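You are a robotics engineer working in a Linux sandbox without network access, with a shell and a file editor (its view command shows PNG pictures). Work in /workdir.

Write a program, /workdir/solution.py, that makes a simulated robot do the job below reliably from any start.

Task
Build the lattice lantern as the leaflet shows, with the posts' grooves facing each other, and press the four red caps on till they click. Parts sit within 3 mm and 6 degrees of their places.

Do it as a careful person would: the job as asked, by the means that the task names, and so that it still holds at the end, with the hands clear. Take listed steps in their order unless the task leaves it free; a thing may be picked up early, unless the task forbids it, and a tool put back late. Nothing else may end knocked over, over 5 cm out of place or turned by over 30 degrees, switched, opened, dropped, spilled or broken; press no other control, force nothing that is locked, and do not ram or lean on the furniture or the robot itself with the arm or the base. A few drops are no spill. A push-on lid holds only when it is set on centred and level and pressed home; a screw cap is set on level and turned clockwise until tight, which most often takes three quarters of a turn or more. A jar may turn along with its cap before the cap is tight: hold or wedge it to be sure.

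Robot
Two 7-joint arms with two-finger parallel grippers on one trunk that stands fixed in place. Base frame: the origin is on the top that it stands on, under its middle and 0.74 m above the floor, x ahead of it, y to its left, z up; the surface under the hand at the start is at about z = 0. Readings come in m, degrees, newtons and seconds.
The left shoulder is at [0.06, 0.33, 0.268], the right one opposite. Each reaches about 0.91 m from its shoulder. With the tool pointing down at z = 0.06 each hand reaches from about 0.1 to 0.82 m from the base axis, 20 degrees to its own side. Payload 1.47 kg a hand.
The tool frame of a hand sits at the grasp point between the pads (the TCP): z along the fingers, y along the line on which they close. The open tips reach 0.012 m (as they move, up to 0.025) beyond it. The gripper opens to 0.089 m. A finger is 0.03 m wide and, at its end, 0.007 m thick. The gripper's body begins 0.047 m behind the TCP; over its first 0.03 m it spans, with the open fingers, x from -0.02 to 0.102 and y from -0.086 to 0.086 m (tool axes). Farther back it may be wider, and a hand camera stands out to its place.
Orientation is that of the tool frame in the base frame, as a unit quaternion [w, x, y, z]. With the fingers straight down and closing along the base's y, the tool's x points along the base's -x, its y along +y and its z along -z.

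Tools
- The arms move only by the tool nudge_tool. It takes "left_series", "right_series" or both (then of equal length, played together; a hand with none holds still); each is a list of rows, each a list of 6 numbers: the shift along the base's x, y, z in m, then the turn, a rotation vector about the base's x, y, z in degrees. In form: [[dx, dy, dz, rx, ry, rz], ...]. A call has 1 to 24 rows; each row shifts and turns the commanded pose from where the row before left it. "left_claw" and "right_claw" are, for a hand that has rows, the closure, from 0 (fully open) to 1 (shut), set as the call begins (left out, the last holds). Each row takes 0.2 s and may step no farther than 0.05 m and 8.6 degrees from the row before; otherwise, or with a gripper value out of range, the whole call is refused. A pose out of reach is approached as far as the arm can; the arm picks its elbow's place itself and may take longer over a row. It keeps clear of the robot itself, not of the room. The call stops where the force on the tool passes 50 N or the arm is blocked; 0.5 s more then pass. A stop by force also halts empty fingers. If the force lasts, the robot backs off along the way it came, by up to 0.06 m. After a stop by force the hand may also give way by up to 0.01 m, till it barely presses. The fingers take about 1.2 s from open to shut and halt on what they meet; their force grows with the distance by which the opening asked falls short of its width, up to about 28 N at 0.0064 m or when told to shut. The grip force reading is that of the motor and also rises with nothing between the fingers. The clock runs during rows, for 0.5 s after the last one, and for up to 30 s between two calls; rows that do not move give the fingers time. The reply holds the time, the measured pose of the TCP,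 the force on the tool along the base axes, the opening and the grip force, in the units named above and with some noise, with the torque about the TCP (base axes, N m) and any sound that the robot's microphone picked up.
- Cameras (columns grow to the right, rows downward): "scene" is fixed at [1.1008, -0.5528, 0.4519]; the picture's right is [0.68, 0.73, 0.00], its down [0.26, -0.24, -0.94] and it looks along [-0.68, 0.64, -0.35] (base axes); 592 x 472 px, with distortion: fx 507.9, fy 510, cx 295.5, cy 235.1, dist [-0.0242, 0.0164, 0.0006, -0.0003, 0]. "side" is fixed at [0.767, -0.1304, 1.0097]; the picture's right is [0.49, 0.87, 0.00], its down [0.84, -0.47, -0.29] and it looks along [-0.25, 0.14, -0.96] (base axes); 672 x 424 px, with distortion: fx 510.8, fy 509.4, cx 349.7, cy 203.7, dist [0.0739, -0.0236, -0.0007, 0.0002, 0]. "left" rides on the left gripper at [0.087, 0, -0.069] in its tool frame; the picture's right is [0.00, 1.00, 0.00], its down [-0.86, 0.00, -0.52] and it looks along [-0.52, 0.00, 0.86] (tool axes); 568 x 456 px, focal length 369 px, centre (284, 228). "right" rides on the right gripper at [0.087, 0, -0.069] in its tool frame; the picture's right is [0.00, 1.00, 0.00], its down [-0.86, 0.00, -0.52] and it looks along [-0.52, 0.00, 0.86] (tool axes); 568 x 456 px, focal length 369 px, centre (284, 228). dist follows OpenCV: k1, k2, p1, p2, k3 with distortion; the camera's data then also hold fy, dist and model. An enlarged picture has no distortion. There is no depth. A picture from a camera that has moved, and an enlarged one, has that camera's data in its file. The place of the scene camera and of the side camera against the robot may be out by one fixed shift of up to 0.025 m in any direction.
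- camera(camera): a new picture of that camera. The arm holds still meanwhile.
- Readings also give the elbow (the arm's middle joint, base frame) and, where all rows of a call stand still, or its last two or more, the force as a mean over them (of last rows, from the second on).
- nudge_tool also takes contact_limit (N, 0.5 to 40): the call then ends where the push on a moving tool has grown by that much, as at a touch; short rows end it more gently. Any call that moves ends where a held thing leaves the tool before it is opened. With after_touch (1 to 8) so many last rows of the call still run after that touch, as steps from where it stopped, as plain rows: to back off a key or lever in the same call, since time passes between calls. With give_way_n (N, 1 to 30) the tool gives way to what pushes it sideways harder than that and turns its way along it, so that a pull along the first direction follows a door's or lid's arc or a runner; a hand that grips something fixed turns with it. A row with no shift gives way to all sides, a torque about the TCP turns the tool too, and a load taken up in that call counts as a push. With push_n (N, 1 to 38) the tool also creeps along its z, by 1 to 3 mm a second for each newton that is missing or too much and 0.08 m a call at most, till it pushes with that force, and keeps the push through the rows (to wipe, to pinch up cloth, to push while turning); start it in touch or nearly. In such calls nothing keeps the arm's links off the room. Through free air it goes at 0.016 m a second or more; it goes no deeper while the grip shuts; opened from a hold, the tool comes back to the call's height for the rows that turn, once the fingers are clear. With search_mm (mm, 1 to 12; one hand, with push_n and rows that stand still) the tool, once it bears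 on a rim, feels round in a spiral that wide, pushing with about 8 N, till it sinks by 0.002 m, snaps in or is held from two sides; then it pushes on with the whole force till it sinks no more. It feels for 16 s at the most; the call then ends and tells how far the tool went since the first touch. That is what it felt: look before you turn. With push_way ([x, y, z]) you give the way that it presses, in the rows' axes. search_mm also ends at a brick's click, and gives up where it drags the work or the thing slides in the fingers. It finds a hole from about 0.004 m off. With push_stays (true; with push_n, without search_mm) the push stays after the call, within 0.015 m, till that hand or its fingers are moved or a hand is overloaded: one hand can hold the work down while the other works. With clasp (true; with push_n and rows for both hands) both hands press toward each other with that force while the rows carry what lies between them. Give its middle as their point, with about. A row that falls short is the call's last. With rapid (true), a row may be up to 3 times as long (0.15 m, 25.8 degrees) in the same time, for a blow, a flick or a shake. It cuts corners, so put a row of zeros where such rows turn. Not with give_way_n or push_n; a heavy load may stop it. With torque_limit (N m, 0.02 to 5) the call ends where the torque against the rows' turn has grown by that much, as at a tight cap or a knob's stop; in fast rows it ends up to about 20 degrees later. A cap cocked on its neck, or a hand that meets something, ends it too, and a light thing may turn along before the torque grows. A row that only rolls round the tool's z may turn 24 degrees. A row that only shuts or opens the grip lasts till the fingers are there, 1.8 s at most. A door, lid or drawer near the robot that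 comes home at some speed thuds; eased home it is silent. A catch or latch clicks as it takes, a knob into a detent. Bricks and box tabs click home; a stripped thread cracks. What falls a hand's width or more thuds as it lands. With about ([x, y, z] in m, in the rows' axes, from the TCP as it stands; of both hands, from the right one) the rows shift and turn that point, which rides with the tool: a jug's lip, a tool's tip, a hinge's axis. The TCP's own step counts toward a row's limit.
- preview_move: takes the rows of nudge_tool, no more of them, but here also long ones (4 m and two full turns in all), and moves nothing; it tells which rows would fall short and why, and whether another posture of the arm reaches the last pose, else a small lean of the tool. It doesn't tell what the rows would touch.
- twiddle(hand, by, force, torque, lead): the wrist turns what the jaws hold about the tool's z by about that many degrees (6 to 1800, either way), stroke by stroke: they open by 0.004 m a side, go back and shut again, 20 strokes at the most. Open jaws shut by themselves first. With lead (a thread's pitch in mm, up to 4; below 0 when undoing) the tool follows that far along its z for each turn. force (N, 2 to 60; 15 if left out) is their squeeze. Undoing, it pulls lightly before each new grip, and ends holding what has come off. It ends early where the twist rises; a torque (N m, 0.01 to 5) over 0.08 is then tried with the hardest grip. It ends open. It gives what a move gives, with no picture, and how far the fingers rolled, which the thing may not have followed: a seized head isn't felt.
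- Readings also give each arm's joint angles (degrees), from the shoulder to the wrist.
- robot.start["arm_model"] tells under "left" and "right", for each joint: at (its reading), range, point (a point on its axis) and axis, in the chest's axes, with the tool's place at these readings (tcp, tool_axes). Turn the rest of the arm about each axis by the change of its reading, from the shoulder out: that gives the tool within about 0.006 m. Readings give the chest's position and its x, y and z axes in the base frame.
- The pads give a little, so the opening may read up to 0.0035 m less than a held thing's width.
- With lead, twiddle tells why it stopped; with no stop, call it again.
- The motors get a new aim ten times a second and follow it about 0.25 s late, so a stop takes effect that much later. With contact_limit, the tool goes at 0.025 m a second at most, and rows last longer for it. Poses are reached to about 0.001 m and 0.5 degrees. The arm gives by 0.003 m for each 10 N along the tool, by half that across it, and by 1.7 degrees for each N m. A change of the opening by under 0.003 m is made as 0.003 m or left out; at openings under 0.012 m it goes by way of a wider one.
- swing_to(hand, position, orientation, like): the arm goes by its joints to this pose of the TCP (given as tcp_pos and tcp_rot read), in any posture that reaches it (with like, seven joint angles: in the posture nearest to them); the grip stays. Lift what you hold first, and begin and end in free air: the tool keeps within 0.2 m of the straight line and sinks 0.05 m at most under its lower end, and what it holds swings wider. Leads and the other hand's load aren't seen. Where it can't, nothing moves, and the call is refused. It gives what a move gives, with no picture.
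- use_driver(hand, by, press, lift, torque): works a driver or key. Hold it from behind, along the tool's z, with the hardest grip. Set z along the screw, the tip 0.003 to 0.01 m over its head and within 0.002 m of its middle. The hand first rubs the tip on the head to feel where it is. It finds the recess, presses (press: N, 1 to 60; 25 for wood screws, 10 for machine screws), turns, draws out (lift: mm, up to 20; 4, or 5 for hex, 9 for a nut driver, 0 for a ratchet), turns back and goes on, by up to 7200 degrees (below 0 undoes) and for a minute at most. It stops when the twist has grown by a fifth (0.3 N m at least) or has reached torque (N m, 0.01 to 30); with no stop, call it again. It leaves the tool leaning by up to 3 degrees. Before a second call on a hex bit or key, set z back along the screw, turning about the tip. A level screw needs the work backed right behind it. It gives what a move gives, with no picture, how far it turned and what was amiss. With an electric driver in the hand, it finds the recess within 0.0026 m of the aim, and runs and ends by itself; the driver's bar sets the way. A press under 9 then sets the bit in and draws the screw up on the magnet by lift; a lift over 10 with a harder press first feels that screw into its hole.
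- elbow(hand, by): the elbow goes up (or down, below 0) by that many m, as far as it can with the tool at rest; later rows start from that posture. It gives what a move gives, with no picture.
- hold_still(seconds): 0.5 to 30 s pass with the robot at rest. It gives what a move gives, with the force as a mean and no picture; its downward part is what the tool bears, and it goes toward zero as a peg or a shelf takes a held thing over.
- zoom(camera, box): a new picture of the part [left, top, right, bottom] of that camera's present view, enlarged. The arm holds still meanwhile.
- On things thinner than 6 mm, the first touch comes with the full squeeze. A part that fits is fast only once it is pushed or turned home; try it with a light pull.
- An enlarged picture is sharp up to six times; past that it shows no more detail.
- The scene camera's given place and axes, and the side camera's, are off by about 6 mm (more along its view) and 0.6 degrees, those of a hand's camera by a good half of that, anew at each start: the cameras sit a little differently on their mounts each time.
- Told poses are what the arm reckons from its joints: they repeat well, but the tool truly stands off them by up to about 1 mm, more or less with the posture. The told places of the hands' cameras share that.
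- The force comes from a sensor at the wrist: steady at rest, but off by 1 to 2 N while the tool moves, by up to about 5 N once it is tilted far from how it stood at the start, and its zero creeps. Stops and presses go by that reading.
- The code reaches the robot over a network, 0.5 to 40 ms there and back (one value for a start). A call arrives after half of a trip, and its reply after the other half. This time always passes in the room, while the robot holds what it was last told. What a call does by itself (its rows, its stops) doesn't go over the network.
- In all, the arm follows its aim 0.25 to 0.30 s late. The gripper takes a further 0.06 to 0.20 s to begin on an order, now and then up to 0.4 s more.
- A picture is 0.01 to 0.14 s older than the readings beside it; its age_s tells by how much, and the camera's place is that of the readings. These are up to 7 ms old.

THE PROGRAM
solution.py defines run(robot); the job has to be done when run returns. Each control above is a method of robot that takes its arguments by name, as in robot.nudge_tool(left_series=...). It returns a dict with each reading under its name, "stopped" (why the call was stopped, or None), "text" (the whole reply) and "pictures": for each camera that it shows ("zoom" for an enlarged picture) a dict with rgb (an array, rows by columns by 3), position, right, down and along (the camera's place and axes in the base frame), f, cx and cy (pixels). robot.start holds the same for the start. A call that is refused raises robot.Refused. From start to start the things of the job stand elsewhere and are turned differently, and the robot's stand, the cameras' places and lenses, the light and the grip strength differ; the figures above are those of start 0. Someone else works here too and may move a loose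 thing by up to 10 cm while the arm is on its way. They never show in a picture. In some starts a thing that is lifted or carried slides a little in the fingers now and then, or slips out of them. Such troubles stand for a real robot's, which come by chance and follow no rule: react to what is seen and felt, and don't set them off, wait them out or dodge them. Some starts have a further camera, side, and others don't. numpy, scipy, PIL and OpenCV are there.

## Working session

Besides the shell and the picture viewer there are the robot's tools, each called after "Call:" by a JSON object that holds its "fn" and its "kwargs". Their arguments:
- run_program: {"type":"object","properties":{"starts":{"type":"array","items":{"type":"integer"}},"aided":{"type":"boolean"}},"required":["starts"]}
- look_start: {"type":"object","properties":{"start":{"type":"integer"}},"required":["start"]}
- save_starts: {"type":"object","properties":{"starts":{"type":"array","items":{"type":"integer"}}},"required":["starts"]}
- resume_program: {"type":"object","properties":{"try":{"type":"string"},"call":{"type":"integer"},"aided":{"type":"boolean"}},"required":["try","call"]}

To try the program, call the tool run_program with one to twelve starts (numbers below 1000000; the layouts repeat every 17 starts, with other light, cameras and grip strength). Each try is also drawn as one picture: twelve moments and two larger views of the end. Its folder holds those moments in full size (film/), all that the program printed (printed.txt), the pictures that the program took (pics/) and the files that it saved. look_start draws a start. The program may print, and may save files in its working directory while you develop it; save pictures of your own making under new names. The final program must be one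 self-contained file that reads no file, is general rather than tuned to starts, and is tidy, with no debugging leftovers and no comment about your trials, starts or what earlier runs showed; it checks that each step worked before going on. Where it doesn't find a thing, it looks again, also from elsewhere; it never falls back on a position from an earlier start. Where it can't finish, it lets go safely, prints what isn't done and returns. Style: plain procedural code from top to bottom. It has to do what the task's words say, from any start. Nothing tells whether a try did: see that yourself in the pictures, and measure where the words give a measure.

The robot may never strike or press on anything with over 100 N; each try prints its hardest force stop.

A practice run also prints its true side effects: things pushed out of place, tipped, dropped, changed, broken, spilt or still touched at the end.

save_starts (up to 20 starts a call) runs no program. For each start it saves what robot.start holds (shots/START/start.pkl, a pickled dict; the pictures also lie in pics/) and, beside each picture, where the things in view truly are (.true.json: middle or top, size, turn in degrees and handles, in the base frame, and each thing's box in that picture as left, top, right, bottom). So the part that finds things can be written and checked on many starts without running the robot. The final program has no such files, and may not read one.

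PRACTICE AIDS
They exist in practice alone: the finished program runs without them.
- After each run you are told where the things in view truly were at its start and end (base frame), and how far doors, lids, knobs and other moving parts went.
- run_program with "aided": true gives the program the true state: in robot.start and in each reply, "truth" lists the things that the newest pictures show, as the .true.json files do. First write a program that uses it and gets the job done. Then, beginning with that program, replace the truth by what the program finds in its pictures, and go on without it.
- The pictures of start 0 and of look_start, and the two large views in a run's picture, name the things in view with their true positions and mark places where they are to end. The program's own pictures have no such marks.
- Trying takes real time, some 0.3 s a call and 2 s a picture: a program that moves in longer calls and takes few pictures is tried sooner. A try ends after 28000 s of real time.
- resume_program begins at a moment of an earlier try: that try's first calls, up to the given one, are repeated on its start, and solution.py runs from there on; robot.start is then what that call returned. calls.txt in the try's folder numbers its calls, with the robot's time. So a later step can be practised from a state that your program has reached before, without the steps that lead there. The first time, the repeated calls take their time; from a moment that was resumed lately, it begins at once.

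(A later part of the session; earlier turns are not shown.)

```bash
cd /workdir && cat src/50_move.py src/55_look.py
```

```text
# ---------------------------------------------------------------- moving

class Setback(Exception):
    """A step did not work; the part is tried again."""


class Lost(Setback):
    """A thing is not where it should be; the work area is surveyed again."""


@contextmanager
def shunning(hand, pose):
    """After a setback on the way to this tool pose, later plans prefer other poses."""
    try:
        yield
    except Setback:
        ARMS[hand]["shunned"].append(pose)
        raise


def call(name, **arguments):
    try:
        reply = getattr(NOW["robot"], name)(**arguments)
    except NOW["robot"].Refused as refusal:
        raise Setback(f"a move was refused: {refusal}") from None
    NOW.update(reply, clicks=NOW["clicks"] + any(word in str(reply.get("heard")) for word in ("click", "snap")))
    return reply


def nudge(hand, rows, **options):
    """Plays rows of shifts and turns. Returns whether they were stopped."""
    for first in range(0, len(rows), 24):
        if call("nudge_tool", **{hand + "_series": np.array(rows[first:first + 24], float).tolist()}, **options)["stopped"]:
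            return True
    return False


def step_to(hand, pose):
    """The shift and the turn (degrees) from the tool's measured pose to this one, in the base's axes."""
    now = tool(hand)
    return np.r_[pose[:3, 3] - now[:3, 3], Rotation.from_matrix(pose[:3, :3] @ now[:3, :3].T).as_rotvec(degrees=True)]


def slide(hand, pose, speed=0.1, **options):
    """Moves straight to a pose. Returns whether something stopped it."""
    step = step_to(hand, pose)
    count = int(max(norm(step[:3]) / (0.2 * speed), norm(step[3:]) / 5)) + 1
    return nudge(hand, [step / count] * count, **options)


def glide(hand, pose, speed=0.1):
    """Moves straight to a pose through free air. With a part in the hand, it minds the slightest touch."""
    if slide(hand, pose, speed, **(dict(contact_limit=6) if ARMS[hand]["held"] else {})):
        raise Setback("the arm was stopped on its way")


def swing(hand, joints, pose, halvings=3):
    """Swings by the joints to this posture and tool pose; in two halves where the way is long, bowed or refused."""
    stops = np.linspace(joints_now(hand), joints, 11)
    poses = chain(ARMS[hand], stops)[:, 7]
    path, reply = poses[:, :3, 3], None
    if not halvings or (np.abs(joints - stops[0]).max() < 130 and path[:, 2].min() > path[[0, -1], 2].min() - 0.03
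                        and norm(path - np.linspace(path[0], path[-1], 11), axis=1).max() < 0.15):
        x, y, z, w = Rotation.from_matrix(pose[:3, :3]).as_quat().tolist()
        try:
            reply = call("swing_to", hand=hand, position=pose[:3, 3].tolist(), orientation=[w, x, y, z],
                         like=(joints * ARMS[hand]["sign"]).tolist())
        except Setback:
            if not halvings:
                raise
    if reply is None:
        swing(hand, stops[5], poses[5], halvings - 1)
        swing(hand, joints, pose, halvings - 1)
    elif reply["stopped"]:
        raise Setback("the arm was stopped on its way")


def can_slide(hand, pose, room=0.006):
    """Whether the tool can stand at this nearby pose, with the arm bent much as it is now."""
    joints, spare = solve_arm(hand, pose, joints_now(hand))
    return (spare[0] > -4 and np.abs(joints - joints_now(hand)).max() < 60 and arm_room(hand, joints)[0] > 0.005
            and hand_room(hand, pose) > room)


def back_off(hand):
    """Moves a hand that stands very close to something to where it has more room."""
    now = tool(hand)
    room = hand_room(hand, now)
    if room < 0.005:
        for reach, way in product((0.02, 0.04, 0.07, 0.11), [(0, 0, 1), -now[:3, 2], *STAR]):
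            poses = [shift(*np.multiply(way, part)) @ now for part in np.linspace(0, reach, 7)[1:]]
            if can_slide(hand, poses[-1], 0.008) and all(hand_room(hand, pose) >= 0.9 * room for pose in poses):
                return glide(hand, poses[-1], 0.04)


def travel(hand, pose, joints=None):
    """Brings the tool to a pose through free air: straight if it is near, else by a swing."""
    distance, angle = gap(tool(hand), pose)
    if distance < 0.13 and angle < 12 and (joints is None or np.abs(joints - joints_now(hand)).max() < 35):
        ends = min(hand_room(hand, tool(hand)), hand_room(hand, pose), 0.01)
        if all(hand_room(hand, tool(hand) @ twist(untwist(inv(tool(hand)) @ pose) * k / 6)) > 0.7 * ends for k in range(1, 6)):
            glide(hand, pose)
            if gap(tool(hand), pose)[0] < 0.005:
                return
    if joints is None:
        (cost,), ((joints,),) = postures(hand, pose)
        if cost == np.inf:
            raise Setback("a pose is out of reach")
    back_off(hand)
    stops = route(hand, joints_now(hand), joints)
    if stops is None:
        raise Setback("no clear way was found")
    for stop in stops:
        swing(hand, stop, pose if stop is stops[-1] else chain(ARMS[hand], stop)[0, 7])


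def open_to(hand, width):
    if abs(NOW[hand + "_width"] - width) > 0.001:
        nudge(hand, [[0] * 6], **{hand + "_claw": float(np.clip(1 - width / FULL_OPENING, 0, 1))})


def park(hand):
    if np.abs(joints_now(hand) - ARMS[hand]["rest"]).max() > 5:
        map_room(hand)
        travel(hand, chain(ARMS[hand], ARMS[hand]["rest"])[0, 7], ARMS[hand]["rest"])


def take_turn(hand, *but):
    """Gets the other arm out of this one's way."""
    park(other(hand))
    map_room(hand, *but)


# ---------------------------------------------------------------- looking

def to_view(picture):
    pose = shift(*picture["position"])
    pose[:3, :3] = Rotation.from_matrix(np.transpose([picture["right"], picture["down"], picture["along"]])).as_matrix()
    return dict(pose=pose, f=picture["f"], centre=np.array([picture["cx"], picture["cy"]]) - 0.5,
                image=np.float32(picture["rgb"]), clear=np.ones(picture["rgb"].shape[:2], np.float32), held=[])


def blank_out(view, corners):
    pixels = np.clip(project(view, corners)[0], -3e4, 3e4)
    cv2.fillConvexPoly(view["clear"], cv2.convexHull(pixels.astype(np.int32)), 0)


def mount_view(view, margin=0.002):
    """Places a hand camera's view by the present mount, and masks the fingers out."""
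    view["pose"] = view["tool"] @ ARMS[view["camera"]]["mount"]
    view["clear"] = np.pad(np.ones(np.subtract(view["image"].shape[:2], 4), np.float32), 2)
    for corners in box_corners(hand_boxes(view["width"])[:8] + [[-margin], [margin]]):
        blank_out(view, carry(view["tool"], corners))
    return view


def zoom(camera, lens, points):
    """A picture enlarged to these points, by a camera that stands and sees as lens says."""
    size = np.array(lens["image"].shape[1::-1])
    pixels = np.clip(project(lens, points)[0], 0, size)
    half = np.clip((np.ptp(pixels, axis=0) / size).max() / 2 + 0.04, 0.09, 0.5) * size
    middle = np.clip((pixels.min(axis=0) + pixels.max(axis=0)) / 2, half, size - half)
    box = np.rint([*(middle - half), *(middle + half)]).astype(int).tolist()
    return call("zoom", camera=camera, box=box)["pictures"]["zoom"]


def snap(hand, points=None):
    """A picture from a hand's camera, enlarged to these points if any are given."""
    nudge(hand, [[0] * 6])
    arm = ARMS[hand]
    if points is None:
        picture = call("camera", camera=hand)["pictures"][hand]
    else:
        picture = zoom(hand, dict(arm["lens"], pose=tool(hand) @ arm["mount"]), points)
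    view = to_view(picture)
    pose = view["pose"] @ inv(TOLD_MOUNT)
    pose[:3, 3] = tool(hand)[:3, 3]
    view.update(camera=hand, tool=pose, width=NOW[hand + "_width"])
    if arm["held"]:
        view["held"] = [(arm["held"]["kind"], pose @ arm["hold"])]
    view["call"] = NOW["calls"]  #DBG
    return mount_view(view, 0.002 if arm["calibrated"] else 0.006)


def snap_scene(points):
    """A picture from the fixed camera, enlarged to these points, with the grippers masked out."""
    lens = ROOM["scene"]
    view = to_view(zoom("scene", dict(lens, pose=lens["error"] @ lens["pose"]), points))
    view.update(camera="scene", pose=lens["error"] @ view["pose"])
    for hand in HANDS:
        for corners in carry(tool(hand), box_corners(hand_boxes(NOW[hand + "_width"]))):
            blank_out(view, corners)
    view["call"] = NOW["calls"]  #DBG
    view["hands"] = [(tool(h), NOW[h + "_width"]) for h in HANDS]  #DBG
    return view


def place_scene_camera():
    """Finds how far the fixed camera stands off its told place, from the things that it sees."""
    items = [(kind, pose) for kind, pose in standing() if kind in STEPS or kind == "base"]
    view = snap_scene(carry(ROOM["mat"], square(*(MAT_HALF + 0.1)) @ np.eye(2, 3)))
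    for wide, angle in ((14, 0.5), (4, 0.5), (2, 0.2)):
        motion, support, _ = fit([view], items, [], (wide, wide, wide, angle, angle, angle))
        view["pose"], ROOM["scene"]["error"] = inv(motion) @ view["pose"], inv(motion) @ ROOM["scene"]["error"]
    ROOM["scene"]["placed"] = support > 0.5
    dbg("scene camera", mmdeg(ROOM["scene"]["error"]), support)  #DBG


def aimed(hand, point, distance, yaw, pitch):
    """The tool pose from which the camera looks at a point from this distance."""
    pose = pointing(yaw, pitch)
    return shift(*(point - carry(pose @ ARMS[hand]["mount"], [0, 0, distance]))) @ pose


def go_to(choices, drawbacks):
    """Takes an open hand to the best of these (hand, pose) that can be reached. Returns that hand, or None."""
    costs = np.array(drawbacks, float)
    for number, (hand, pose) in enumerate(choices):
        map_room(hand, parked=True)
        costs[number] += 3 * bool(ARMS[hand]["held"])
        costs[number] += (postures(hand, pose)[0][0] + 2 * norm(pose[:2, 3] - ARMS[hand]["point"][0, :2])
                          if hand_room(hand, pose) > 0.015 else np.inf)
    for number in np.argsort(costs)[:np.isfinite(costs).sum()]:
        hand, pose = choices[number]
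        with suppress(Setback):
            take_turn(hand)
            if not ARMS[hand]["held"]:
                open_to(hand, FULL_OPENING)
            travel(hand, pose)
            return hand
    return None


def snap_from(choices, drawbacks):
    """A picture from the best of these (hand, pose), in a list that is empty if none can be reached."""
    hand = go_to(choices, drawbacks)
    return [snap(hand)] if hand else []


def survey(variant=0):
    """Pictures of the whole work area from above. Other variants look from other places."""
    views = []
    yaw = heading(ROOM["mat"]) + 180 + (0, 50, -50)[variant % 3]
    for across, along, pitch in ((-0.25, 0.13, -5), (0.06, 0.13, 31), (0.05, 0.37, 31), (-0.07, 0.3, 25),
                                 (-0.25, -0.1, -5), (0.06, -0.1, 31), (0.05, -0.35, 31), (-0.07, -0.28, 25)):
        point = carry(ROOM["mat"], [across, along + (0, 0.09, -0.09)[variant % 3], 0])
        views += snap_from([(hand, aimed(hand, point, 0.56 if pitch < 0 else 0.46, yaw, pitch - less))
                            for hand in HANDS for less in (0, 12)], [0, 1, 0, 1])
    return views


def calibrate(hand, part):
    """Finds where the hand's camera truly sits, from pictures of a part taken all round it."""
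    arm, kind, pose = ARMS[hand], part["kind"], part["pose"]
    middle = carry(pose, SHAPES[kind]["middle"])
    outward = np.degrees(np.arctan2(*(middle - arm["point"][0])[1::-1]))
    views, pivot = [], shift(*middle)
    for yaw, pitch in ((180, 19), (180, -12), (235, 12), (305, 12), (125, 12), (55, 12)):
        views += snap_from([(hand, aimed(hand, middle, distance, outward + yaw, pitch + tilt))
                            for distance, tilt in ((0.29, 0), (0.35, 0), (0.32, -12), (0.32, 12))], [0, 0.3, 0.6, 0.6])

    def misfit(x):
        mount, moved = arm["mount"] @ twist(x[:6]), pose @ twist(x[6:])
        return np.concatenate([x[:6] / np.repeat([0.006, 0.012], 3)] + [
            weight @ untwist(inv(pivot) @ view["pose"] @ inv(view["tool"] @ mount) @ moved @ inv(found) @ pivot)
            for view, found, weight in sightings])

    for margin, doubt in ((0.006, (6, 6, 6, 1, 1, 1.5)), (0.002, (1.5, 1.5, 1.5, 0.4, 0.4, 0.4))):
        sightings = []
        for view in views:
            motion, support, information = fit([mount_view(view, margin)], [(kind, pose)], standing(part), doubt, pivot)
            scatter = 0.1 * inv(information) + np.diag(np.repeat([0.00015, 0.0005], 3) ** 2)
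            if support > 0.5:
                sightings.append((view, motion @ pose, np.linalg.cholesky(inv(scatter)).T))
        if len(sightings) < 4:
            return
        result = least_squares(misfit, np.zeros(12), x_scale=1e-3, loss="soft_l1")
        arm["mount"], pose = arm["mount"] @ twist(result.x[:6]), pose @ twist(result.x[6:])
    arm["calibrated"] = np.std(result.fun) < 2.5
    dbg("calibrated", hand, len(sightings), len(views), np.std(result.fun), mmdeg(inv(TOLD_MOUNT) @ arm["mount"]), "part", mmdeg(pose))  #DBG


def take_stock(views, kinds, wanted=None):
    """Replaces what is known of the loose parts of these kinds by what the views show; the wanted one may lie anyhow."""
    kept = [part for part in PARTS if part["kind"] not in kinds or "seat" in part
            or any(part is arm["held"] for arm in ARMS.values())]
    before = standing(*kept)
    PARTS[:] = kept
    for kind in kinds:
        missing = COUNTS[kind] - sum(part["kind"] == kind for part in PARTS)
        if not missing:
            continue
        area = (ROOM["mat"] @ shift(-0.25), (0.1, 0.15)) if kind == "leaflet" else (ROOM["mat"], MAT_HALF + 0.12)
        doubted = [pose for name, pose in ROOM["doubted"] if name == kind]
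        guesses, boxes = [(pose, 0) for name, pose in before if name == kind], []
        if kind == wanted:
            guesses += [(goals[0], 0) for goals in free_seats(kind).values()]
            boxes = [(ROOM["mat"] @ shift(z=0.05), (*area[1], 0.05)), (loose("base")[0]["pose"] @ shift(z=0.14), (0.1, 0.1, 0.06))]
        poses = find(views, kind, missing + len(doubted), standing(), *area, guesses, boxes)
        poses = ([pose for pose in poses if all(apart(kind, pose, p)[0] > 0.012 for p in doubted)] or poses)[:missing]
        PARTS.extend(dict(kind=kind, pose=pose) for pose in poses)
        for pose in poses if kind + " rack" in SHAPES and ARMS["left"]["calibrated"] and len(built()) < 2 else []:
            rack = shift(*pose[:2, 3], MAT_TOP) @ turn("z", heading(ROOM["mat"]))
            if pose[2, 2] > 0.9 and all(gap(rack, known)[0] > 0.01 for _, known in standing()):
                PARTS.append(dict(kind=kind + " rack", pose=rack))
        dbg("stock", kind, len(poses), "of", missing, *[mmdeg(p) for p in poses])  #DBG


def first_survey():
    """Finds the mat and the large things on it, looking again from elsewhere if need be. Returns the views."""
    views = []
    for variant in range(3):
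        views += survey(variant)
        mat = find_mat(views, ROOM["mat"], 0.3, np.arange(-90, 90, 3)) if variant else ROOM["mat"]
        mat = None if mat is None else find_mat(views, mat, 0.06, np.arange(-5, 5.1, 0.5))
        if mat is not None:
            ROOM["mat"] = mat
            for camera, lens in (("scene", ROOM["scene"]), *((hand, ARMS[hand]["lens"]) for hand in HANDS)):
                TONES[camera] = mat_tone([view["image"] for view in views if view["camera"] == camera] + [lens["image"]])
            take_stock(views, ("frame", "base", "post", "panel", "leaflet"))
            if loose("base") and (loose("leaflet") or variant == 2):
                return views
    raise Lost("the lantern's base is not seen")


def get_ready(robot):
    """Lifts the hands, calibrates their cameras and finds the parts."""
    NOW.update(robot.start, robot=robot, clicks=0)
    make_shapes()
    make_grips()
    for hand in HANDS:
        ARMS[hand] = dict(read_arm(robot.start, hand), lens=to_view(robot.start["pictures"][hand]), mount=TOLD_MOUNT,
                          calibrated=False, held=None, shunned=[])
    ahead = shift(0.45)
    mat = find_mat([to_view(picture) for picture in robot.start["pictures"].values()], ahead, 0.4, np.arange(-90, 90, 3))
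    ROOM.update({"mat": ahead if mat is None else mat, "unknown up to": 0.27, "doubted": [], "fumbled": [],
                 "scene": dict(to_view(robot.start["pictures"]["scene"]), error=np.eye(4), placed=False)})
    for hand in HANDS:
        slide(hand, shift(z=max(0.38 - tool(hand)[2, 3], 0)) @ tool(hand))
    for hand in HANDS:
        park(hand)
    views = first_survey()
    ROOM["unknown up to"] = 0.07
    for hand in HANDS[::-1]:
        for board in sorted(loose("base") + loose("frame"), key=lambda part: norm(part["pose"][:3, 3] - ARMS[hand]["point"][0])):
            if not ARMS[hand]["calibrated"]:
                calibrate(hand, board)
    views = [mount_view(view) for view in views]
    NOW["dbg survey"] = [_slim(v) for v in views]  #DBG
    ROOM["mat"] = find_mat(views, ROOM["mat"], 0.03, np.arange(-1, 1.1, 0.25))
    take_stock(views, tuple(COUNTS))
    ROOM["unknown up to"] = 0
    place_scene_camera()
```

```bash
cd /workdir && cat src/60_plan.py src/65_measure.py
```

```text
# ---------------------------------------------------------------- planning how a part gets to its seat

def built():
    """The base and the parts that are built onto it."""
    return [part for part in PARTS if part["kind"] == "base" or "seat" in part]


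def loose(kind):
    return [part for part in PARTS if part["kind"] == kind and "seat" not in part]


def free_seats(kind):
    """For each empty seat of this kind, by its number, the poses in which a part fills it."""
    base, step = loose("base")[0]["pose"], STEPS[kind]
    taken = [part["seat"] for part in PARTS if part["kind"] == kind and "seat" in part]
    return {seat: np.array([base @ turn("z", 90 * seat) @ shift(*step["at"]) @ turn("z", yaw)
                            for yaw in range(0, 360, step["same"])])
            for seat in range(COUNTS[kind]) if seat not in taken}


def squared(kind, pose):
    """The pose of a round part, rolled about its axis to a set turn; that of any other part as it is."""
    if kind not in ROUND:
        return pose
    x = carry(inv(pose), pose[:3, 3] + (ROOM["mat"][:3, 0] if abs(pose[2, 2]) > 0.98 else [0, 0, 1]))
    return pose @ turn("z", np.degrees(np.arctan2(x[1], x[0])))


def plain_grips(kind):
    """A part's grips: its pose in the hand, the tool's pose as it closes on it, the width, the openings and a cost."""
    facings = dict(r=[turn("z", yaw) for yaw in range(0, 360, 30)], x=[turn("z", 90), turn("z", -90)],
                   y=[np.eye(4), turn("z", 180)], z=[turn("x", 90), turn("x", -90)])
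    grips = []
    for (axis, width, centre, depths, asides), quarter in product(GRIPS[kind], range(4 if kind == "frame" else 1)):
        middle = turn("z", 90 * quarter) @ shift(*np.divide(centre, 1000))
        for facing, pitch, depth, aside in product(facings[axis], range(0, 360, 15), depths, asides):
            at, back = middle @ facing @ turn("y", pitch), shift(aside / 1000, 0, depth / 1000 - finger_tip(width / 1000))
            hold, cost = inv(at @ back), 0.6 * depths.index(depth) + abs(centre[0]) / 40
            grips += [dict(hold=hold, grab=at @ turn("x", lean) @ back, width=width / 1000, plays=(0.024, 0.014, 0.007),
                           jam=0, slope=0.65, cost=cost + abs(lean) / 15)
                      for lean in ((0, 15, -15) if kind == "rail" else (0,))]
    return grips


def hooking_grips():
    """Grips for a fallen panel: one finger goes at a slant under an edge, and the panel turns in as the fingers shut."""
    middle, grips = shift(*SHAPES["panel"]["middle"]), []
    for facing, aside, pitch, depth in product((0, 180), (0, 0.03, -0.03), (0, 30, -30), (0.014, 0.007)):
        edge = shift(aside, 0, 0.097) @ turn("z", facing) @ turn("y", 180)
        reach = turn("y", pitch) @ shift(z=depth - 0.016 * abs(np.tan(np.radians(pitch))) / 2 - finger_tip(0.006))
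        hold, cost = inv(edge @ reach), 2 + 30 * abs(aside) + abs(pitch) / 20 + 100 * (0.014 - depth)
        for quarter, side, lean in product(range(4), (1, -1), (0, 15, 30, 45)):
            under = shift(y=-0.003 * side) @ turn("x", side * lean) @ shift(y=0.011 * side)
            grips.append(dict(hold=hold, grab=middle @ turn("y", 90 * quarter) @ inv(middle) @ edge @ under @ reach,
                              width=0.006, plays=(0.02,), jam=0.015, slope=0.42, cost=cost + lean / 20))
    return grips


def make_grips():
    for kind in STEPS:
        SHAPES[kind]["grips"] = plain_grips(kind)
    SHAPES["panel"]["hooks"] = hooking_grips()


def swept_hand(width, back=BACK):
    """The boxes that the hand sweeps as it draws back along the fingers."""
    return hand_boxes(width) - [[0, 0, back], [0, 0, 0]]


def access(hand, poses, height):
    """The cost of working at each tool pose, and the joint angles there, drawn back from it and lifted from it."""
    cost, joints = postures(hand, poses, poses @ shift(z=-BACK), shift(z=height) @ poses)
    for shunned in ARMS[hand]["shunned"]:
        cost += 1.5 * (np.abs(poses - shunned).max(axis=(1, 2)) < 0.1)
    stretch = norm(poses[:, :2, 3] - ARMS[hand]["point"][0, :2], axis=1)
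    return cost + 2.5 * (1 + poses[:, 2, 2]) + 6 * np.maximum(stretch - 0.55, 0), joints


def in_sight(hand, pose, point):
    """Whether nothing stands between the camera, at this tool pose, and a point."""
    line = np.linspace(point, (pose @ ARMS[hand]["mount"])[:3, 3], 24)[3:]
    return ROOM["tree"].query(line)[0].min() > 0.008


def pickings(hand, kind, pose):
    """The ways in which this hand can take a part that lies at this pose."""
    ways = []
    fallen = kind == "panel" and pose[2, 2] < 0.97
    for grip in SHAPES[kind]["grips"] + (SHAPES[kind]["hooks"] if fallen else []):
        if pose[2, :3] @ grip["grab"][:3, 2] > -grip["slope"]:
            continue
        grab = pose @ grip["grab"]
        back = grab @ shift(z=-BACK)
        if floor_room(grab, hand_boxes(grip["width"])) < 0.001 or box_room(back, hand_boxes(FULL_OPENING)) < 0.006:
            continue
        if any(box_room(shift(z=z) @ grab, hand_boxes(grip["width"])) < 0.003 for z in (0.025, 0.05, 0.075)):
            continue
        for play in grip["plays"]:
            opening = grip["width"] + play
            room = box_room(grab, swept_hand(opening)) if floor_room(grab, hand_boxes(opening)) > 0.001 else 0
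            if room > play / 5:
                cost = grip["cost"] + max(1 - room / 0.008, 0) + 0.004 / play + 3 * abs(grab[2, 1])
                cost += 2 * (not in_sight(hand, back, carry(grab, [0, 0, 0.01])))
                ways.append(dict(grip, hand=hand, opening=opening, cost=cost))
                break
    if not ways:
        return []
    costs, (_, drawn, _) = access(hand, np.array([pose @ way["grab"] for way in ways]), 0.06)
    return [dict(way, cost=way["cost"] + cost, joints=joints) for way, cost, joints in zip(ways, costs, drawn) if cost < np.inf]


def placing(hand, hold, width, goals, depth, drop):
    """The best way to set a held part into one of these poses, or None: the goal, and how far above it to let go."""
    goals = goals[(goals @ inv(hold))[:, 2, 2] < 0.1]
    if not len(goals):
        return None
    poses = goals @ inv(hold)
    costs, (_, _, above) = access(hand, poses, depth + HOVER)
    best, hand_out = dict(cost=np.inf), swept_hand(width + RELEASE)
    for number in np.argsort(costs):
        for rise in np.arange(0, drop + 0.001, 0.002):
            cost, pose = costs[number] + rise * 100, shift(z=rise) @ poses[number]
            if cost >= best["cost"]:
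                break
            room = box_room(pose, hand_out) if floor_room(pose, hand_out) > 0.0005 else 0
            if room > 0.001 and all(box_room(shift(z=z) @ pose, hand_boxes(width)) > 0.001 for z in (0.015, 0.03, 0.05)):
                cost += max(1 - room / 0.006, 0) + 1.5 * (pose[2, 0] < -0.8)
                best = min(best, dict(cost=cost, goal=goals[number], rise=rise, joints=above[number]), key=cost_of)
    return best if best["cost"] < np.inf else None


def seating(hand, kind, hold, width):
    """For each free seat that this hand can fill with a part so held, the best way.

    A post that cannot go in with its grooves facing the others is stood there anyhow, to be taken again from above.
    """
    ways, step = {}, STEPS[kind]
    for seat, goals in free_seats(kind).items():
        way = placing(hand, hold, width, goals, step["depth"], step["drop"])
        if not way and kind == "post":
            way = placing(hand, hold, width, goals @ [turn("z", yaw) for yaw in (90, 180, 270)], step["depth"], 0)
            way = way and dict(way, cost=way["cost"] + DETOUR / 2)
        if way:
            ways[seat] = way
    return ways


def transfers(kind, part, pose, known):
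    """The best way to take the part from this pose for each free seat, and for laying it down (seat None)."""
    seats = free_seats(kind)
    best = {seat: dict(cost=100 * DETOUR) for seat in [*seats, None]}
    for hand in HANDS:
        map_room(hand, part, parked=True)
        for way in sorted(pickings(hand, kind, pose), key=cost_of)[:40]:
            if way["cost"] > max(best[seat]["cost"] for seat in seats):
                break
            key = (hand, way["hold"].tobytes())
            if key not in known:
                known[key] = seating(hand, kind, way["hold"], way["width"])
            for seat, then in [*known[key].items(), (None, dict(cost=DETOUR))]:
                best[seat] = min(best[seat], dict(way, part=part, seat=seat, cost=way["cost"] + then["cost"]), key=cost_of)
    return best


def choose(kind):
    """The next transfer of a part of this kind (or None), and the parts that cannot be taken where they lie.

    The seats are shared out so that the other parts can follow. Those at the sides, the easiest to reach, come last.
    """
    table, stuck, known, seats = [], [], {}, free_seats(kind)
    for part in loose(kind):
        part["pose"] = squared(kind, part["pose"])
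        ways = transfers(kind, part, part["pose"], known)
        table.append([min(ways[seat], ways[None], key=cost_of) for seat in seats])
        fumbles = sum(name == kind and apart(kind, pose, part["pose"])[0] < 0.004 for name, pose in ROOM["fumbled"])
        if fumbles > 1 or all("part" not in way for way in table[-1]):
            stuck.append(part)
    aside = [abs((inv(ROOM["mat"]) @ (goals[0] - loose("base")[0]["pose"]))[1, 3]) > 0.027 for goals in seats.values()]
    pairs = zip(*linear_sum_assignment([[way["cost"] for way in row] for row in table]))
    ways = [dict(table[row][column], cost=table[row][column]["cost"] + 10 * aside[column]) for row, column in pairs]
    return min((way for way in ways if "part" in way), key=cost_of, default=None), stuck


def free_spots(kind):
    """Clear places on the mat, well apart from each other; first those that are roomy and that both hands reach."""
    radius, found = SHAPES[kind]["radius"], []
    spots = grid(ROOM["mat"], MAT_HALF - radius - 0.02, 0.02).reshape(-1, 3) + [0, 0, MAT_TOP]
    room = KDTree(ROOM["cloud"][ROOM["cloud"][:, 2] < 0.1, :2]).query(spots[:, :2])[0] - radius
    reach = np.max([norm(spots - ARMS[hand]["point"][0], axis=1) for hand in HANDS], axis=0)
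    for number in np.argsort(reach - 3 * np.minimum(room, 0.08)):
        if room[number] > 0.015 and all(norm(spots[number] - spot) > 0.08 for spot in found):
            found.append(spots[number])
    return found[:8]


def stopover(hand):
    """A way to lay the held part down so that it can be taken to a seat, else back where it was taken; or None."""
    arm, known = ARMS[hand], {}
    part, kind = arm["held"], arm["held"]["kind"]
    rolls = np.array([turn("z", roll) for roll in range(0, 360, 30 if kind in ROUND else 90 if kind == "post" else 360)])
    rests = [resting(kind, tilt) for tilt, _, _ in SHAPES[kind]["rests"][kind in ("post", "panel"):]]
    rests += [resting(kind, turn("x", -90))] * (kind == "rail")
    map_room(hand, parked=True)
    way = placing(hand, arm["hold"], arm["width"], part["pose"] @ rolls, 0.025, 0.004)
    ways = [dict(way, cost=way["cost"] + DETOUR)] if way else []
    for spot in free_spots(kind):
        for rest, yaw in product(rests, range(0, 360, 45)):
            map_room(hand, parked=True)
            way = placing(hand, arm["hold"], arm["width"], shift(*spot) @ turn("z", yaw) @ rest @ rolls, 0.025, 0.008)
            if way:
                onward = transfers(kind, part, squared(kind, way["goal"]), known)
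                ways.append(dict(way, cost=way["cost"] + min(map(cost_of, onward.values()))))
        if any(way["cost"] < 6 for way in ways):
            break
    return min(ways, key=cost_of, default=None)


def drag_paths(part):
    """The paths along which a part can be drawn over what it lies on, shortest first: length, corner and end."""
    kind, mat = part["kind"], ROOM["mat"]
    skin, middle = carry(part["pose"], SHAPES[kind]["skin"]), carry(part["pose"], SHAPES[kind]["middle"])
    low = skin[skin[:, 2] < MAT_TOP - 0.005]
    here = carry(inv(mat), middle)[:2]
    bounds = TABLE if len(low) else np.array([0.01 - MAT_HALF, MAT_HALF - 0.01])

    def room(offset):
        place = here + offset @ mat[:3, :2]
        if (place < np.minimum(bounds[0], here) - 1e-6).any() or (place > np.maximum(bounds[1], here) + 1e-6).any():
            return -1
        rooms = [outside(name, carry(inv(pose), skin + offset)).min() for name, pose in standing(part)
                 if norm(carry(pose, SHAPES[name]["middle"]) - middle - offset) < SHAPES[name]["radius"] + 0.08]
        return min([(np.abs(carry(inv(mat), low + offset)[:, :2]) - MAT_HALF).max(axis=1).min(initial=1), *rooms])

    def walk(start, step, count):
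        return list(takewhile(lambda offset: room(offset) > need, (start + step * n for n in range(1, count))))

    start = np.zeros(3)
    need = np.clip(room(start) - 0.001, -0.004, 0.004)
    corners = [start, *walk(start, 0.02 * mat[:3, 1], 20), *walk(start, -0.02 * mat[:3, 1], 20)]
    paths = [(norm(corner) + norm(end - corner), corner, end) for corner in corners
             for end in [corner, *walk(corner, 0.002 * mat[:3, 0], 50)[::-4], *walk(corner, -0.002 * mat[:3, 0], 50)[::-4]]]
    return sorted((path for path in paths if path[0] > 0.005), key=lambda path: path[0])


def touching(part, corner, end):
    """The best way to rest the shut fingers on a part while it is drawn along a path: hand, tool pose and joints."""
    kind, pose = part["kind"], part["pose"]
    skin, middle = carry(pose, SHAPES[kind]["skin"]), carry(pose, SHAPES[kind]["middle"])
    top = shift(*middle[:2], skin[np.argsort(norm(skin[:, :2] - middle[:2], axis=1))[:30], 2].max())
    lengthwise = np.degrees(np.arctan2(*pose[1::-1, 2 if kind in ROUND else 0]))
    turns = list(product(range(0, 360, 45), (0, 15, -15, 30, -30)))
    poses = np.array([top @ pointing(lengthwise + yaw) @ turn("x", lean) @ shift(0, 0.007 * np.sign(lean), -finger_tip(0))
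                      for yaw, lean in turns])
    shifts = [shift(*offset) for offset in (*np.linspace(0 * corner, corner, 9), *np.linspace(corner, end, 4))]
    ways = [dict(cost=np.inf)]
    for hand in HANDS:
        map_room(hand, part, parked=True)
        costs, (_, drawn, _) = access(hand, poses, 0.02)
        costs += postures(hand, poses, shifts[4] @ poses, shifts[8] @ poses, shifts[-1] @ poses)[0]
        ways += [dict(hand=hand, touch=touch, joints=joints, cost=cost + 2 * (yaw % 180 != 0))
                 for touch, joints, cost, (yaw, _) in zip(poses, drawn, costs, turns)
                 if cost < np.inf and all(box_room(moved @ touch, swept_hand(0)) > 0.002 for moved in shifts)]
    return min(ways, key=cost_of)


def dragging(part):
    """The best way to draw a low part to where it can be gripped, or None."""
    kind, best, known, longest = part["kind"], dict(cost=np.inf), {}, 1
    if carry(part["pose"], SHAPES[kind]["corners"])[:, 2].max() > 0.06:
        return None
    for length, corner, end in drag_paths(part):
        if length > longest:
            break
        onward = min(transfers(kind, part, squared(kind, shift(*end) @ part["pose"]), known).values(), key=cost_of)
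        if "part" in onward and onward["cost"] < best["cost"]:
            way = touching(part, corner, end)
            best = min(best, dict(way, path=(corner, end), cost=onward["cost"] + way["cost"] / 4 + 4 * length), key=cost_of)
            longest = min(longest, length + 0.05 if best["cost"] < np.inf else 1)
    return best if "hand" in best else None


# ---------------------------------------------------------------- measuring from close by

def look_twice(hand, points):
    """Two pictures, enlarged to these points, from a little to either side of where the hand is."""
    middle, views = tool(hand), []
    for side in (1, -1):
        poses = (middle @ shift(y=side * reach) for reach in (0.025, 0.012))
        glide(hand, next((pose for pose in poses if can_slide(hand, pose)), middle))
        views.append(snap(hand, points))
    return views


def around(kind, pose, margin):
    """The corners of a box round the part."""
    corners = SHAPES[kind]["corners"]
    return carry(pose, box_corners(np.array([[corners.min(axis=0) - margin, corners.max(axis=0) + margin]]))[0])


def like(kind, pose, old):
    """The pose, turned in one of the ways that leave the part as it is, so that it comes nearest to an old one."""
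    flips = [np.eye(4)] + [shift(z=2 * SHAPES[kind]["middle"][2]) @ turn("x", 180)] * (kind in ("rail", "panel"))
    yaws = range(0, 360, 1 if kind in ROUND else STEPS[kind]["same"])
    return max((pose @ flip @ turn("z", yaw) for flip in flips for yaw in yaws), key=lambda p: np.vdot(p[:3, :3], old[:3, :3]))


def apart(kind, a, b):
    """The distance between the middles of a part at two poses, and the angle between them."""
    middle = shift(*SHAPES[kind]["middle"])
    return gap(a @ middle, like(kind, b, a) @ middle)


def home_of(kind, seat, pose):
    """The pose, in the base's frame, in which a part that is turned about like this fills a seat."""
    return inv(loose("base")[0]["pose"]) @ like(kind, free_seats(kind)[seat][0], pose)


def measure_part(hand, part):
    """Measures the part in front of the hand."""
    kind, pose = part["kind"], part["pose"]
    views = look_twice(hand, around(kind, pose, 0.014))
    near = shift(*carry(pose, SHAPES[kind]["middle"])) @ turn("z", heading(ROOM["mat"]))
    poses = find(views, kind, 1, standing(part), near, (0.01, 0.01), [(pose, 0)], [(near, (0.02, 0.02, 0.008))])
    dbg("measured", kind, mmdeg(pose), "->", *map(mmdeg, poses), versus(kind, poses))  #DBG
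    if not poses:
        ROOM["doubted"].append((kind, pose))
        raise Lost(f"the {kind} is not where it was")
    part["pose"] = like(kind, poses[0], pose)


def inspect(part):
    """Measures a part from close by, from wherever a hand can see it."""
    part["inspected"] = True
    middle = carry(part["pose"], SHAPES[part["kind"]]["middle"])
    choices = [(hand, aimed(hand, middle, 0.2, yaw, pitch)) for hand in HANDS for yaw in range(0, 360, 45) for pitch in (0, 25)]
    map_room("left", part, parked=True)
    hand = go_to(choices, [2 * (not in_sight(hand, pose, middle)) for hand, pose in choices])
    if hand:
        measure_part(hand, part)


def snap_lantern(points):
    """The fixed camera's view of these points, placed by the lantern's edges. It comes in a list, which may be empty."""
    if not ROOM["scene"]["placed"]:
        return []
    view = snap_scene(points)
    held = [(arm["held"]["kind"], tool(hand) @ arm["hold"]) for hand, arm in ARMS.items() if arm["held"]]
    motion, support, _ = fit([view], [(part["kind"], part["pose"]) for part in built()], standing(*built()) + held,
                             (1.5, 1.5, 1.5, 0.01, 0.01, 0.01))
    dbg("  scene", mmdeg(motion), support)  #DBG
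    return [dict(view, pose=inv(motion) @ view["pose"]) if support > 0.4 else view]


def measure_hold(hand, below):
    """Measures how the part, held over a point, sits between the fingers. Returns whether it could be seen."""
    arm = ARMS[hand]
    kind = arm["held"]["kind"]
    box = around(kind, tool(hand) @ arm["hold"], 0.015)
    views = [dict(snap(hand, box), held=[]), *snap_lantern(np.r_[box, below + 0.05 * STAR])]
    pose, pads = views[0]["tool"] @ arm["hold"], views[0]["tool"] @ shift(z=0.012)
    down = pads[:3, 1] * pads[2, 1] - [0, 0, 1]
    slips = [*(0.6 * SAG * pads[:3, :3] @ [x, 0, z] for x, z in product((0, 1, -1), repeat=2)), SAG * down]
    narrow, wide = (1, 0.5, 2, 0.7, 2, 1.5), (5, 1, 5, 1.5, 8, 4)
    tries = [(pose, narrow, 0)] + [(shift(*slip) @ pose, wide, 0.12) for slip in slips]
    fits = scored_fits(views, kind, standing(), tries, pads)
    motion, support, _ = fit(views, [(kind, fits[0]["pose"])], standing(), narrow, pads)
    dbg("hold", kind, *[(mmdeg(inv(pads) @ f["pose"] @ inv(pose) @ pads), round(2 - float(f["cost"]), 2), round(float(f["support"]), 2)) for f in fits[:2]], mmdeg(inv(pads) @ motion @ pads), support, versus(kind, [pose, motion @ fits[0]["pose"]]))  #DBG
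    if support < 0.4:
        return False
    arm["hold"] = inv(views[0]["tool"]) @ motion @ fits[0]["pose"]
    distance, angle = apart(kind, pose, motion @ fits[0]["pose"])
    if distance > 0.006 or angle > 5:
        raise Setback(f"the {kind} has slid in the fingers")
    return True


def anchors(kind, goal):
    """The built parts that a seat is made of, each with the point where the new part first meets it."""
    corners, found = SHAPES[kind]["corners"], []
    for part in built():
        if part["kind"] == STEPS[kind]["host"]:
            middle = carry(inv(goal), part["pose"][:3, 3])[:2]
            nearest = np.clip(middle, corners.min(axis=0)[:2], corners.max(axis=0)[:2])
            mouth = corners[:, 2].min() + STEPS[kind]["depth"]
            found.append((norm(middle - nearest), part, carry(goal, [*nearest, mouth])))
    return [(part, point) for distance, part, point in found if distance < min(entry[0] for entry in found) + 0.02]


def sight_of(hand, pose, hosts):
    """How many points on the hosts' edges, near their anchors, the camera would see from this tool pose."""
    arm = ARMS[hand]
    view = mount_view(dict(arm["lens"], camera=hand, tool=pose, width=NOW[hand + "_width"]))
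    parts = [part for part, _ in hosts]
    others = standing(*parts) + [(arm["held"]["kind"], pose @ arm["hold"])]
    points = visible_edges(view, [(part["kind"], part["pose"]) for part in parts], others, 10000)[0]
    return sum(np.sqrt(np.sum(norm(points - anchor, axis=1) < 0.05)) for _, anchor in hosts)


def measure_lantern(views):
    """Moves all that is built to where the views show it. Returns whether they do."""
    parts, base = built(), loose("base")[0]["pose"]
    level = shift(z=MAT_TOP - base[2, 3])
    items, pivot = [(part["kind"], level @ part["pose"]) for part in parts], level @ base @ shift(z=0.026)
    fits = [fit(views, items, standing(*parts), (wide, wide, 1, 0.02, 0.02, 0.7 * wide), pivot) for wide in (1.5, 6)]
    motion, support, _ = fits[int(fits[1][1] > fits[0][1] + 0.1)]
    dbg("lantern", *[(mmdeg(inv(pivot) @ f[0] @ pivot), round(float(f[1]), 2)) for f in fits])  #DBG
    for part in parts if support > 0.35 else []:
        part["pose"] = motion @ level @ part["pose"]
    return support > 0.35


def measure_seat(hand, kind, goal):
    """Where a seat, thought to be at goal, truly is, from pictures taken with the part held over it."""
    base = loose("base")[0]
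    home, hosts = inv(base["pose"]) @ goal, anchors(kind, goal)
    poses = [tool(hand) @ shift(z=-back) for back in (0.05, 0.1)]
    poses = [tool(hand)] + [pose for pose in poses if can_slide(hand, pose, 0.01)]
    sights = np.array([sight_of(hand, pose, hosts) for pose in poses])
    glide(hand, poses[np.argmax(sights >= 0.8 * sights.max())])
    whole = STEPS[kind]["host"] in ("base", "frame")
    points = [around(part["kind"], part["pose"], 0) if whole else anchor + 0.03 * STAR for part, anchor in hosts]
    views = [snap(hand, np.concatenate(points)), *look_twice(hand, np.concatenate(points))]
    if not measure_lantern(views):
        measure_hold(hand, goal[:3, 3])
        raise Lost("the lantern is not where it was")
    goal = base["pose"] @ home
    planned, seen = [], []
    for part, anchor in anchors(kind, goal):
        motion = np.eye(4)
        if part is not base:
            change, support, _ = fit(views, [(part["kind"], part["pose"])], standing(part), (1, 1, 0.5, 0.3, 0.3, 2), shift(*anchor))
            part["pose"] = change @ part["pose"] if support > 0.4 else part["pose"]
            motion = like(part["kind"], part["pose"], base["pose"] @ part["home"]) @ inv(base["pose"] @ part["home"])
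            dbg("  host", part["kind"], mmdeg(shift(*-anchor) @ change @ shift(*anchor)), support, "total", mmdeg(shift(*-anchor) @ motion @ shift(*anchor)), versus(part["kind"], [part["pose"]]))  #DBG
        planned.extend(anchor + 0.003 * np.r_[np.eye(3)[:2], -np.eye(3)[:2]])
        seen.extend(carry(motion, planned[-4:]))
    before, after = np.mean(planned, axis=0), np.mean(seen, axis=0)
    spin = np.vdot((planned - before) @ [1, 1j, 0], (seen - after) @ [1, 1j, 0])
    dbg("seat", kind, "sights", sights, "moved", (after - before) * 1000, np.angle(spin, deg=True), "base", versus("base", [base["pose"]]))  #DBG
    return shift(*after) @ turn("z", np.angle(spin, deg=True)) @ shift(*-before) @ goal


def measure_fit(hand, part, home):
    """How far a part that the hand has just left is from its seat: sideways, upwards and by its turn."""
    kind, base = part["kind"], loose("base")[0]
    map_room(hand)
    if box_room(tool(hand), hand_boxes(FULL_OPENING)) > 0.005:
        open_to(hand, FULL_OPENING)
    views = look_twice(hand, around(kind, base["pose"] @ home, 0.015))
    measure_lantern(views)
    goal, spread = base["pose"] @ home, (1.5, 1.5, 2, 1.5, 1.5, 2)
    views += snap_lantern(around(kind, goal, 0.04))
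    fits = scored_fits(views, kind, standing(part), [(goal, spread, 0), (part["pose"], spread, 0.05), (goal, LEANING, 0.2)])
    part["pose"] = turn_grooves(views, fits[0]["pose"], standing(part)) if kind == "post" else fits[0]["pose"]
    off = carry(part["pose"], SHAPES[kind]["middle"]) - carry(goal, SHAPES[kind]["middle"])
    dbg("seated", kind, off * 1000, apart(kind, goal, part["pose"])[1], [(round(2 - float(f["cost"]), 2), round(float(f["support"]), 2), f["handicap"]) for f in fits], versus(kind, [part["pose"]]))  #DBG
    if fits[0]["support"] < 0.35:
        raise Lost(f"the {kind} is not seen in its seat")
    return norm(off[:2]), off[2], apart(kind, goal, part["pose"])[1]
```

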